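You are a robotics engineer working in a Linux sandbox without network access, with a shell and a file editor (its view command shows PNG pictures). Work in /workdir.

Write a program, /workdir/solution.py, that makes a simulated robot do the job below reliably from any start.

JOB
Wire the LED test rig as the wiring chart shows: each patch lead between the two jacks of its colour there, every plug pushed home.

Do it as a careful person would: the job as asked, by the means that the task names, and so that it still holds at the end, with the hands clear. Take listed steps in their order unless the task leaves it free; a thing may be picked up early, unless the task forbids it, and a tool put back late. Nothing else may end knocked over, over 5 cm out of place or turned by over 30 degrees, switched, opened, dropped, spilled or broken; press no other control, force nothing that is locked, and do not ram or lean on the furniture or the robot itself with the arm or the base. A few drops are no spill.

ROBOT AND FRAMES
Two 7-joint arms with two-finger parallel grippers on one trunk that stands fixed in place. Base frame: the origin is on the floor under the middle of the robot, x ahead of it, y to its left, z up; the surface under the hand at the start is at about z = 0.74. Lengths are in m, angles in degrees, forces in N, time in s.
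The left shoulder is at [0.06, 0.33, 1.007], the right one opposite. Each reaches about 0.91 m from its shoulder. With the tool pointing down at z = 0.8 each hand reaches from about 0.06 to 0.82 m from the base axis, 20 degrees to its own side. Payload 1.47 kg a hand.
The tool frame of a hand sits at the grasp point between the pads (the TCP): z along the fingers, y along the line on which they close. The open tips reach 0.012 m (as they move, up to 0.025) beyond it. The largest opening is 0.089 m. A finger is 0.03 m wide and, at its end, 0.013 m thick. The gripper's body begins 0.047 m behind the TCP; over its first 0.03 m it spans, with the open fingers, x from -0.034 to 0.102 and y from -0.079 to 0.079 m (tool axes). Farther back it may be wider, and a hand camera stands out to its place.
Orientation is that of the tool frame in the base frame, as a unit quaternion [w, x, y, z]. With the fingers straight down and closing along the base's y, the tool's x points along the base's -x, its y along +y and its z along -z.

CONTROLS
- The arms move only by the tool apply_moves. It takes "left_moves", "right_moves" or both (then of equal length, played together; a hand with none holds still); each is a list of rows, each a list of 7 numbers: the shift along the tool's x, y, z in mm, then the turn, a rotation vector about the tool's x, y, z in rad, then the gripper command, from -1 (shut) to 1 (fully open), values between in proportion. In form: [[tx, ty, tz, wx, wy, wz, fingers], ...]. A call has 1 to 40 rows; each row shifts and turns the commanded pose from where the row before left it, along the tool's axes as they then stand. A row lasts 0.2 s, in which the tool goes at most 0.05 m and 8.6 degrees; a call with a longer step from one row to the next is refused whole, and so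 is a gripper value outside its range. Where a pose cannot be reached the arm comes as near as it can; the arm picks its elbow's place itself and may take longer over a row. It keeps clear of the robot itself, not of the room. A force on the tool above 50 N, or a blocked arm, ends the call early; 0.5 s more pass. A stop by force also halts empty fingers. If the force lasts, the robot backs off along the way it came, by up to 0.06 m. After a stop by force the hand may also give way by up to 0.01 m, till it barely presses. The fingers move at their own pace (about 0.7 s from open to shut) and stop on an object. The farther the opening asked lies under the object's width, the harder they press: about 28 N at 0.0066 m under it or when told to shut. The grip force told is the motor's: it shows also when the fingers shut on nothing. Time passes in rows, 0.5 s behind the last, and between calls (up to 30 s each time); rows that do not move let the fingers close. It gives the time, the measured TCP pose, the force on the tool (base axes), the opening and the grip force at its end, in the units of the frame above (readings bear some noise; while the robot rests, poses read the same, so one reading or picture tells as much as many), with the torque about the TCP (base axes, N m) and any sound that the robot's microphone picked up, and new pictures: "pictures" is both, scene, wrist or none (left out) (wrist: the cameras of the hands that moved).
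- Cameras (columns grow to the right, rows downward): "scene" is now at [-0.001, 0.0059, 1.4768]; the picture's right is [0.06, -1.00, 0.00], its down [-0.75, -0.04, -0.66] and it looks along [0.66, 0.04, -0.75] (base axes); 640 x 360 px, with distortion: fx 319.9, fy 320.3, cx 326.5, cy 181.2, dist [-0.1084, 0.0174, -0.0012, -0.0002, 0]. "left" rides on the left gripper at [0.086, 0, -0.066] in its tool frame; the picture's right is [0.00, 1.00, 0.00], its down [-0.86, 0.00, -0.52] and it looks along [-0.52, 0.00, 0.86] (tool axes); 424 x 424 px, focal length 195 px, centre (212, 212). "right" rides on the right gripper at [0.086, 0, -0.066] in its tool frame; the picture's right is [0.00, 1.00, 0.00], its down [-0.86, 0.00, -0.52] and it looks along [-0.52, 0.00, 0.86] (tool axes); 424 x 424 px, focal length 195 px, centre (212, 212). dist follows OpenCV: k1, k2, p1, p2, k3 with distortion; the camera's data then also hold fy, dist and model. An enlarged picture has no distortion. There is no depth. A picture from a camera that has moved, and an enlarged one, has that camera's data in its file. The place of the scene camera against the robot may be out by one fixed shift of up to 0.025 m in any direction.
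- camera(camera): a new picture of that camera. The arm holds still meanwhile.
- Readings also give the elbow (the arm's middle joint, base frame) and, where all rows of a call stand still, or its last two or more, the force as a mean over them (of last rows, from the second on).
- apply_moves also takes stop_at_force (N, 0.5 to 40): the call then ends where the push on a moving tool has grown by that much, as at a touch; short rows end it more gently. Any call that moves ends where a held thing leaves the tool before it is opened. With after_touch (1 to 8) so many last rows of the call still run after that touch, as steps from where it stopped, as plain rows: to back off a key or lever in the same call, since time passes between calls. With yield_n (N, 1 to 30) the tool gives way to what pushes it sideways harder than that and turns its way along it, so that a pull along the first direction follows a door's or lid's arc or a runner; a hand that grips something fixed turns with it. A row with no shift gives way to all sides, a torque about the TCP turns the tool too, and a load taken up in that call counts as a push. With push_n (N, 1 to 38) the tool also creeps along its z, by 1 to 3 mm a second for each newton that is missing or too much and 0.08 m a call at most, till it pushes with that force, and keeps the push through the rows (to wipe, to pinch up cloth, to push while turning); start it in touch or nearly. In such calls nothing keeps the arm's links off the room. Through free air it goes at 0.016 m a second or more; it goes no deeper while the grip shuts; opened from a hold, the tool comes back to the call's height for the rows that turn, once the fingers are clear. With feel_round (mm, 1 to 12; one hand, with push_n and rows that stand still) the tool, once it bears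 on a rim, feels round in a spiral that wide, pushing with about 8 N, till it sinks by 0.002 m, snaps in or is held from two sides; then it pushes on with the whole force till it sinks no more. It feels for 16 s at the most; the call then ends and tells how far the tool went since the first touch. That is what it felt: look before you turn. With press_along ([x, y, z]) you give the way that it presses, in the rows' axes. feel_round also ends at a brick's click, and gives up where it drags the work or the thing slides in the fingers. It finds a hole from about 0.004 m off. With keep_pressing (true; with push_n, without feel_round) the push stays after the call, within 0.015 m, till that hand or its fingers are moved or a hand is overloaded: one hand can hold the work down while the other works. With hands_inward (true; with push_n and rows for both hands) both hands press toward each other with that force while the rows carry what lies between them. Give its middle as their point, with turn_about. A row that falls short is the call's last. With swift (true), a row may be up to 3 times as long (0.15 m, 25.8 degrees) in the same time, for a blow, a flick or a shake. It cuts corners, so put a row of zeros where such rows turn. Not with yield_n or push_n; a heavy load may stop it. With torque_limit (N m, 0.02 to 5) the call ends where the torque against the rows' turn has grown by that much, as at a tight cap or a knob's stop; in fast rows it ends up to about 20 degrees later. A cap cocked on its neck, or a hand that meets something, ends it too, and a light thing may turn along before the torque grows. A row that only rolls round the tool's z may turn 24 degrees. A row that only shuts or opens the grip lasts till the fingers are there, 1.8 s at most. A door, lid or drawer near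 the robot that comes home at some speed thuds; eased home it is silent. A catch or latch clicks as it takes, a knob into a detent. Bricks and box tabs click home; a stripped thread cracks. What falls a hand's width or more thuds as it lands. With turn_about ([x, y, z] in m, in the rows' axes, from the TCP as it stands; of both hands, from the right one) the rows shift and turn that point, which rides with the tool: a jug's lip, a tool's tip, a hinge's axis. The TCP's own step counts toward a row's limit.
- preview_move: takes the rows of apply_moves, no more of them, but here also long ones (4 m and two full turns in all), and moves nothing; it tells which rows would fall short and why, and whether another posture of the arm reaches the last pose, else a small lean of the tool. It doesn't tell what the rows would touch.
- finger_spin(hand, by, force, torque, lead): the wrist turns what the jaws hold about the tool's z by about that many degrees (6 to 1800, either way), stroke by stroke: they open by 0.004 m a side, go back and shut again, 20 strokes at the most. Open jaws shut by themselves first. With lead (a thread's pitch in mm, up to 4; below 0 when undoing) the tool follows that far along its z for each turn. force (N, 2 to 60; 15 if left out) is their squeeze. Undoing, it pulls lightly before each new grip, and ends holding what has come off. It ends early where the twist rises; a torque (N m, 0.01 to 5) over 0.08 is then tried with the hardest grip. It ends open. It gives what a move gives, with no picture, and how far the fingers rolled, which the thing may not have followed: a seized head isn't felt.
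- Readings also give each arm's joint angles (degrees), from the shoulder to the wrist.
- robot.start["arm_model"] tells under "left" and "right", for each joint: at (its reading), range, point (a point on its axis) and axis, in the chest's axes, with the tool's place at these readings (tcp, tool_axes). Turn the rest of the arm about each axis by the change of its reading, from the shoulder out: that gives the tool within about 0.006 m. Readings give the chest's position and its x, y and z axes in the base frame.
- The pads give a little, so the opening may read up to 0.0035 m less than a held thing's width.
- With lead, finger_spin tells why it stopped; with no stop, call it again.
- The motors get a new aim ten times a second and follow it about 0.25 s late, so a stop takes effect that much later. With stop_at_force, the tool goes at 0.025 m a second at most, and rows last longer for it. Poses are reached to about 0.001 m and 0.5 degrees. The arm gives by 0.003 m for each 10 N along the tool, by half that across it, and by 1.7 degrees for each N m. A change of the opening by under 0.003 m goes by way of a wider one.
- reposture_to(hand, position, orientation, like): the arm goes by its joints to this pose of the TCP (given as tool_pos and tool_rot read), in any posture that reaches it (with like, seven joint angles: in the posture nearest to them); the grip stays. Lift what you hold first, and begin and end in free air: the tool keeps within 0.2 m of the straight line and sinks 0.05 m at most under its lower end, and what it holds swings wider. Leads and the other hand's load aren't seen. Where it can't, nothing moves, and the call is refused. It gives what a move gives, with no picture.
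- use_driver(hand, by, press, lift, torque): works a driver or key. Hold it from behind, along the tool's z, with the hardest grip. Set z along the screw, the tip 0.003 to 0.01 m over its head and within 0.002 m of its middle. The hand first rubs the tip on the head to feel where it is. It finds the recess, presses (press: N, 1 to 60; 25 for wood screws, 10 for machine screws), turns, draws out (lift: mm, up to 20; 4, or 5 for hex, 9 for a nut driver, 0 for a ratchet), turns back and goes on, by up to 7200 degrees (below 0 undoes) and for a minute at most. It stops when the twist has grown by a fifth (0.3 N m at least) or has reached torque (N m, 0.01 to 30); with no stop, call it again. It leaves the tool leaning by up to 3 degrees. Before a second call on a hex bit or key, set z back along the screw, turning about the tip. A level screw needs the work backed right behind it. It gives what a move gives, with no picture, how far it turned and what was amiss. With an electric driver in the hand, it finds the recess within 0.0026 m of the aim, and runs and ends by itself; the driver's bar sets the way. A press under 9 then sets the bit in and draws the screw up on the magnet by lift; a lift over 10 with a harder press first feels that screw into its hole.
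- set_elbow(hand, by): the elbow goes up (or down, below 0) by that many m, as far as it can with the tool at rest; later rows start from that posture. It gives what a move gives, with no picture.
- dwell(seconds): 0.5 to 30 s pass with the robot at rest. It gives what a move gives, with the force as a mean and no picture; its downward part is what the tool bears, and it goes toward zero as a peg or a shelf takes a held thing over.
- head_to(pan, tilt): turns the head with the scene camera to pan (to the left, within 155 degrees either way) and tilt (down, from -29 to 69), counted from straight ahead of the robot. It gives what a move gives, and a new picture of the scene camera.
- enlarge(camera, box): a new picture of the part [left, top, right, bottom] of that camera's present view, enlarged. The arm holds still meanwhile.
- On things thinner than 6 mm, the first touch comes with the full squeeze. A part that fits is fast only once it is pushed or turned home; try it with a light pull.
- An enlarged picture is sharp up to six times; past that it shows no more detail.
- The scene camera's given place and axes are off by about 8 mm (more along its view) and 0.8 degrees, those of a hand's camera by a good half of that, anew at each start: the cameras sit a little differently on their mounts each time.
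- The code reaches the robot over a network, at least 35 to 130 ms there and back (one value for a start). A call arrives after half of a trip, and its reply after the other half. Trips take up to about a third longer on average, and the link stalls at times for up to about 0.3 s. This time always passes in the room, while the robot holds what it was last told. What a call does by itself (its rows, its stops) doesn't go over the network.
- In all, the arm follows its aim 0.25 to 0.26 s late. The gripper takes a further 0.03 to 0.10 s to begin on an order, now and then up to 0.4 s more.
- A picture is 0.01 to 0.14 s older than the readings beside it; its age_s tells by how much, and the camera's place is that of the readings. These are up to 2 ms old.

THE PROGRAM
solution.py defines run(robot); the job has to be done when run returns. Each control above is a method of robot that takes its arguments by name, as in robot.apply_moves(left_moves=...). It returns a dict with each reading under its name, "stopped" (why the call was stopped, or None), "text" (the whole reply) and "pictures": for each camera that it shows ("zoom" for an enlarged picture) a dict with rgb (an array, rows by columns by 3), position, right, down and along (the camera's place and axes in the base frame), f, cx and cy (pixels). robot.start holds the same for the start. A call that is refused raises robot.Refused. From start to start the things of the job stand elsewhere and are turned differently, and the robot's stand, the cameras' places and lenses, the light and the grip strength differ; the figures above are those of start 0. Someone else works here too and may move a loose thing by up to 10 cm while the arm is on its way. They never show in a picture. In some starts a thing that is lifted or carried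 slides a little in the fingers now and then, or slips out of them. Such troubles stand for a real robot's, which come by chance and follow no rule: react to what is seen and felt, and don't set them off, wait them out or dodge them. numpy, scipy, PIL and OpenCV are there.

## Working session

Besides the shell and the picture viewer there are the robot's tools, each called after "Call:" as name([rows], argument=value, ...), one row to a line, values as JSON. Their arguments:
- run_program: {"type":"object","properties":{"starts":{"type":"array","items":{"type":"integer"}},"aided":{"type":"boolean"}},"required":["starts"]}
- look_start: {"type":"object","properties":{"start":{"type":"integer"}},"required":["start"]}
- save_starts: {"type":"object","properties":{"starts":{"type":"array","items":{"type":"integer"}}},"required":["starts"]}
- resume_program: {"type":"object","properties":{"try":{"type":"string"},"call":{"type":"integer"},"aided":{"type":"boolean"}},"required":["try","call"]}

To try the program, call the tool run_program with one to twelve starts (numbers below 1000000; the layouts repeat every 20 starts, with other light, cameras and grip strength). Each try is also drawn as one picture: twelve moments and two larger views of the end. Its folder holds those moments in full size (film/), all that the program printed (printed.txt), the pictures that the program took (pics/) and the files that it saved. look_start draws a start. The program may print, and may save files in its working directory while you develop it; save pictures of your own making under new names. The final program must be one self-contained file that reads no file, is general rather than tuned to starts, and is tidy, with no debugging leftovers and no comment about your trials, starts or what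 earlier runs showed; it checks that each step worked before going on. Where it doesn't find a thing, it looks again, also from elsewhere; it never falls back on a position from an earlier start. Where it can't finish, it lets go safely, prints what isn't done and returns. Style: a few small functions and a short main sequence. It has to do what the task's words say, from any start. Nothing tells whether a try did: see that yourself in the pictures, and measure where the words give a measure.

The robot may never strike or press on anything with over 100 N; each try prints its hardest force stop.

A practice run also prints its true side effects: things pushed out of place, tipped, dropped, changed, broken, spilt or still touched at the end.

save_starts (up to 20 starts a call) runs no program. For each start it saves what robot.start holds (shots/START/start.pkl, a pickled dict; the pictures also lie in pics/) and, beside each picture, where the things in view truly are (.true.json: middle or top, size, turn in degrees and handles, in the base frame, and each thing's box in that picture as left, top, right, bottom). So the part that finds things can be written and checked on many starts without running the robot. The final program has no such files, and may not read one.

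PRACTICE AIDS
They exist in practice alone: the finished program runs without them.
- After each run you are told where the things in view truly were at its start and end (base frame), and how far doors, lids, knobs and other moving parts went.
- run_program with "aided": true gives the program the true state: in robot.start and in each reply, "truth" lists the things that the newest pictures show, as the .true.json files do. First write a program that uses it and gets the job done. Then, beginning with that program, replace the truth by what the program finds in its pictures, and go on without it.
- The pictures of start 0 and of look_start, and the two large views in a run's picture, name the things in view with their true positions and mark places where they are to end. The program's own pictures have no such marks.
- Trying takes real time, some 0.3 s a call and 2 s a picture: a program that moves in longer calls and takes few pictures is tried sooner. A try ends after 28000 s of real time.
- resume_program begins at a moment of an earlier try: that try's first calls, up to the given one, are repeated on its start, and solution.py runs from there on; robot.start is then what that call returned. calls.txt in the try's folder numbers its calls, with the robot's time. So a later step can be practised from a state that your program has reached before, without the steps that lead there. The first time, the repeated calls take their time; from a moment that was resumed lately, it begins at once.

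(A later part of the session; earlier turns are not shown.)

View /workdir/viz/m.png

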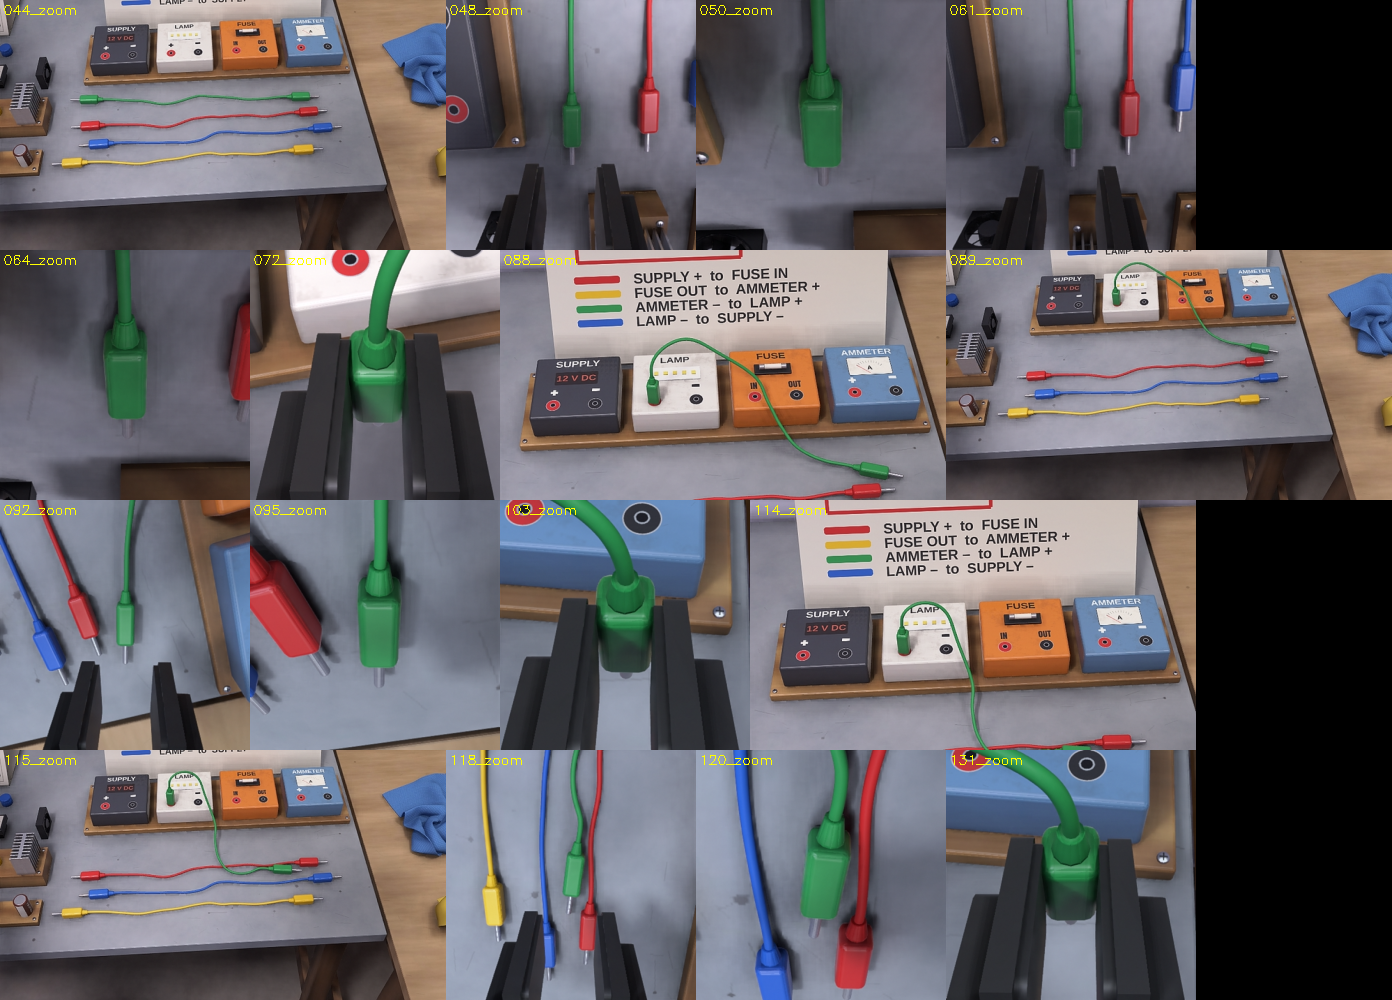

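View /workdir/viz/end138.png

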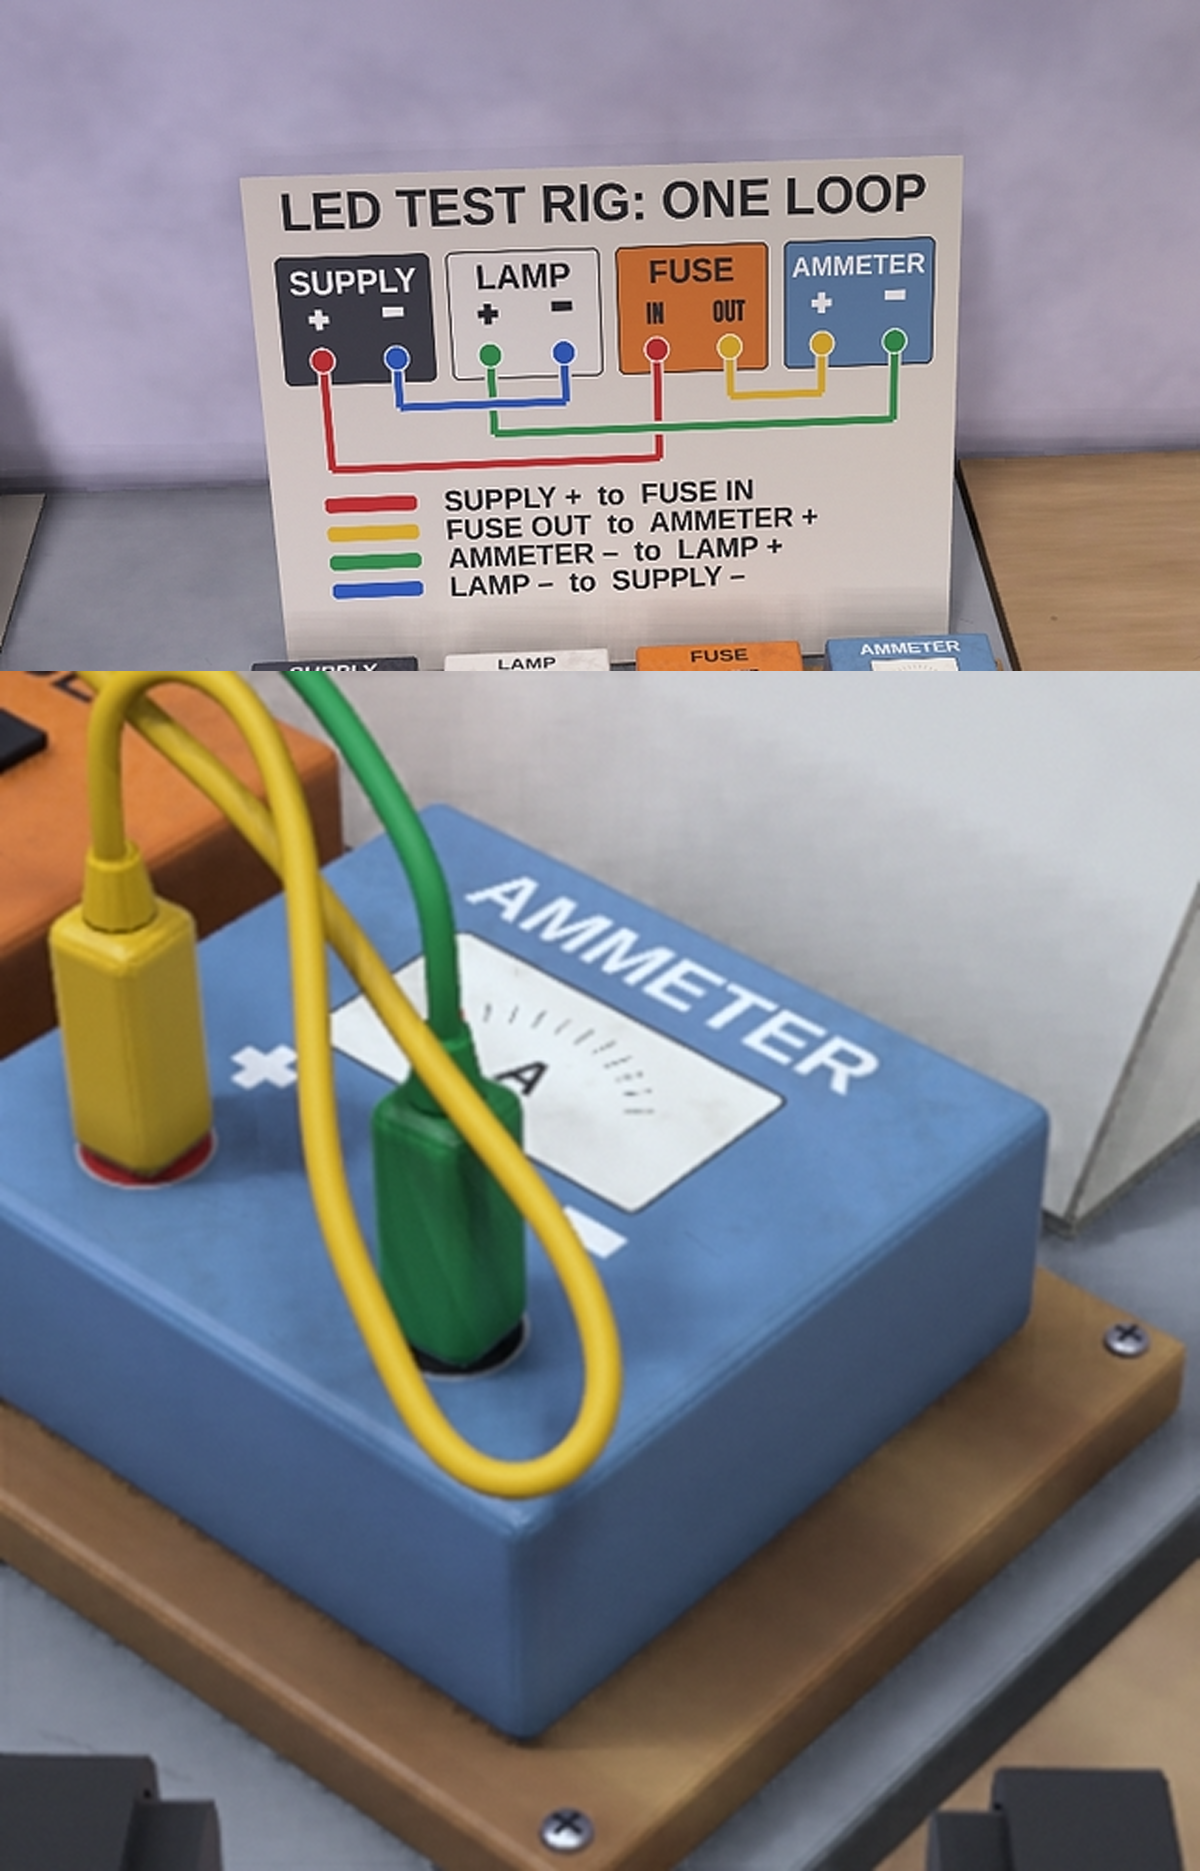

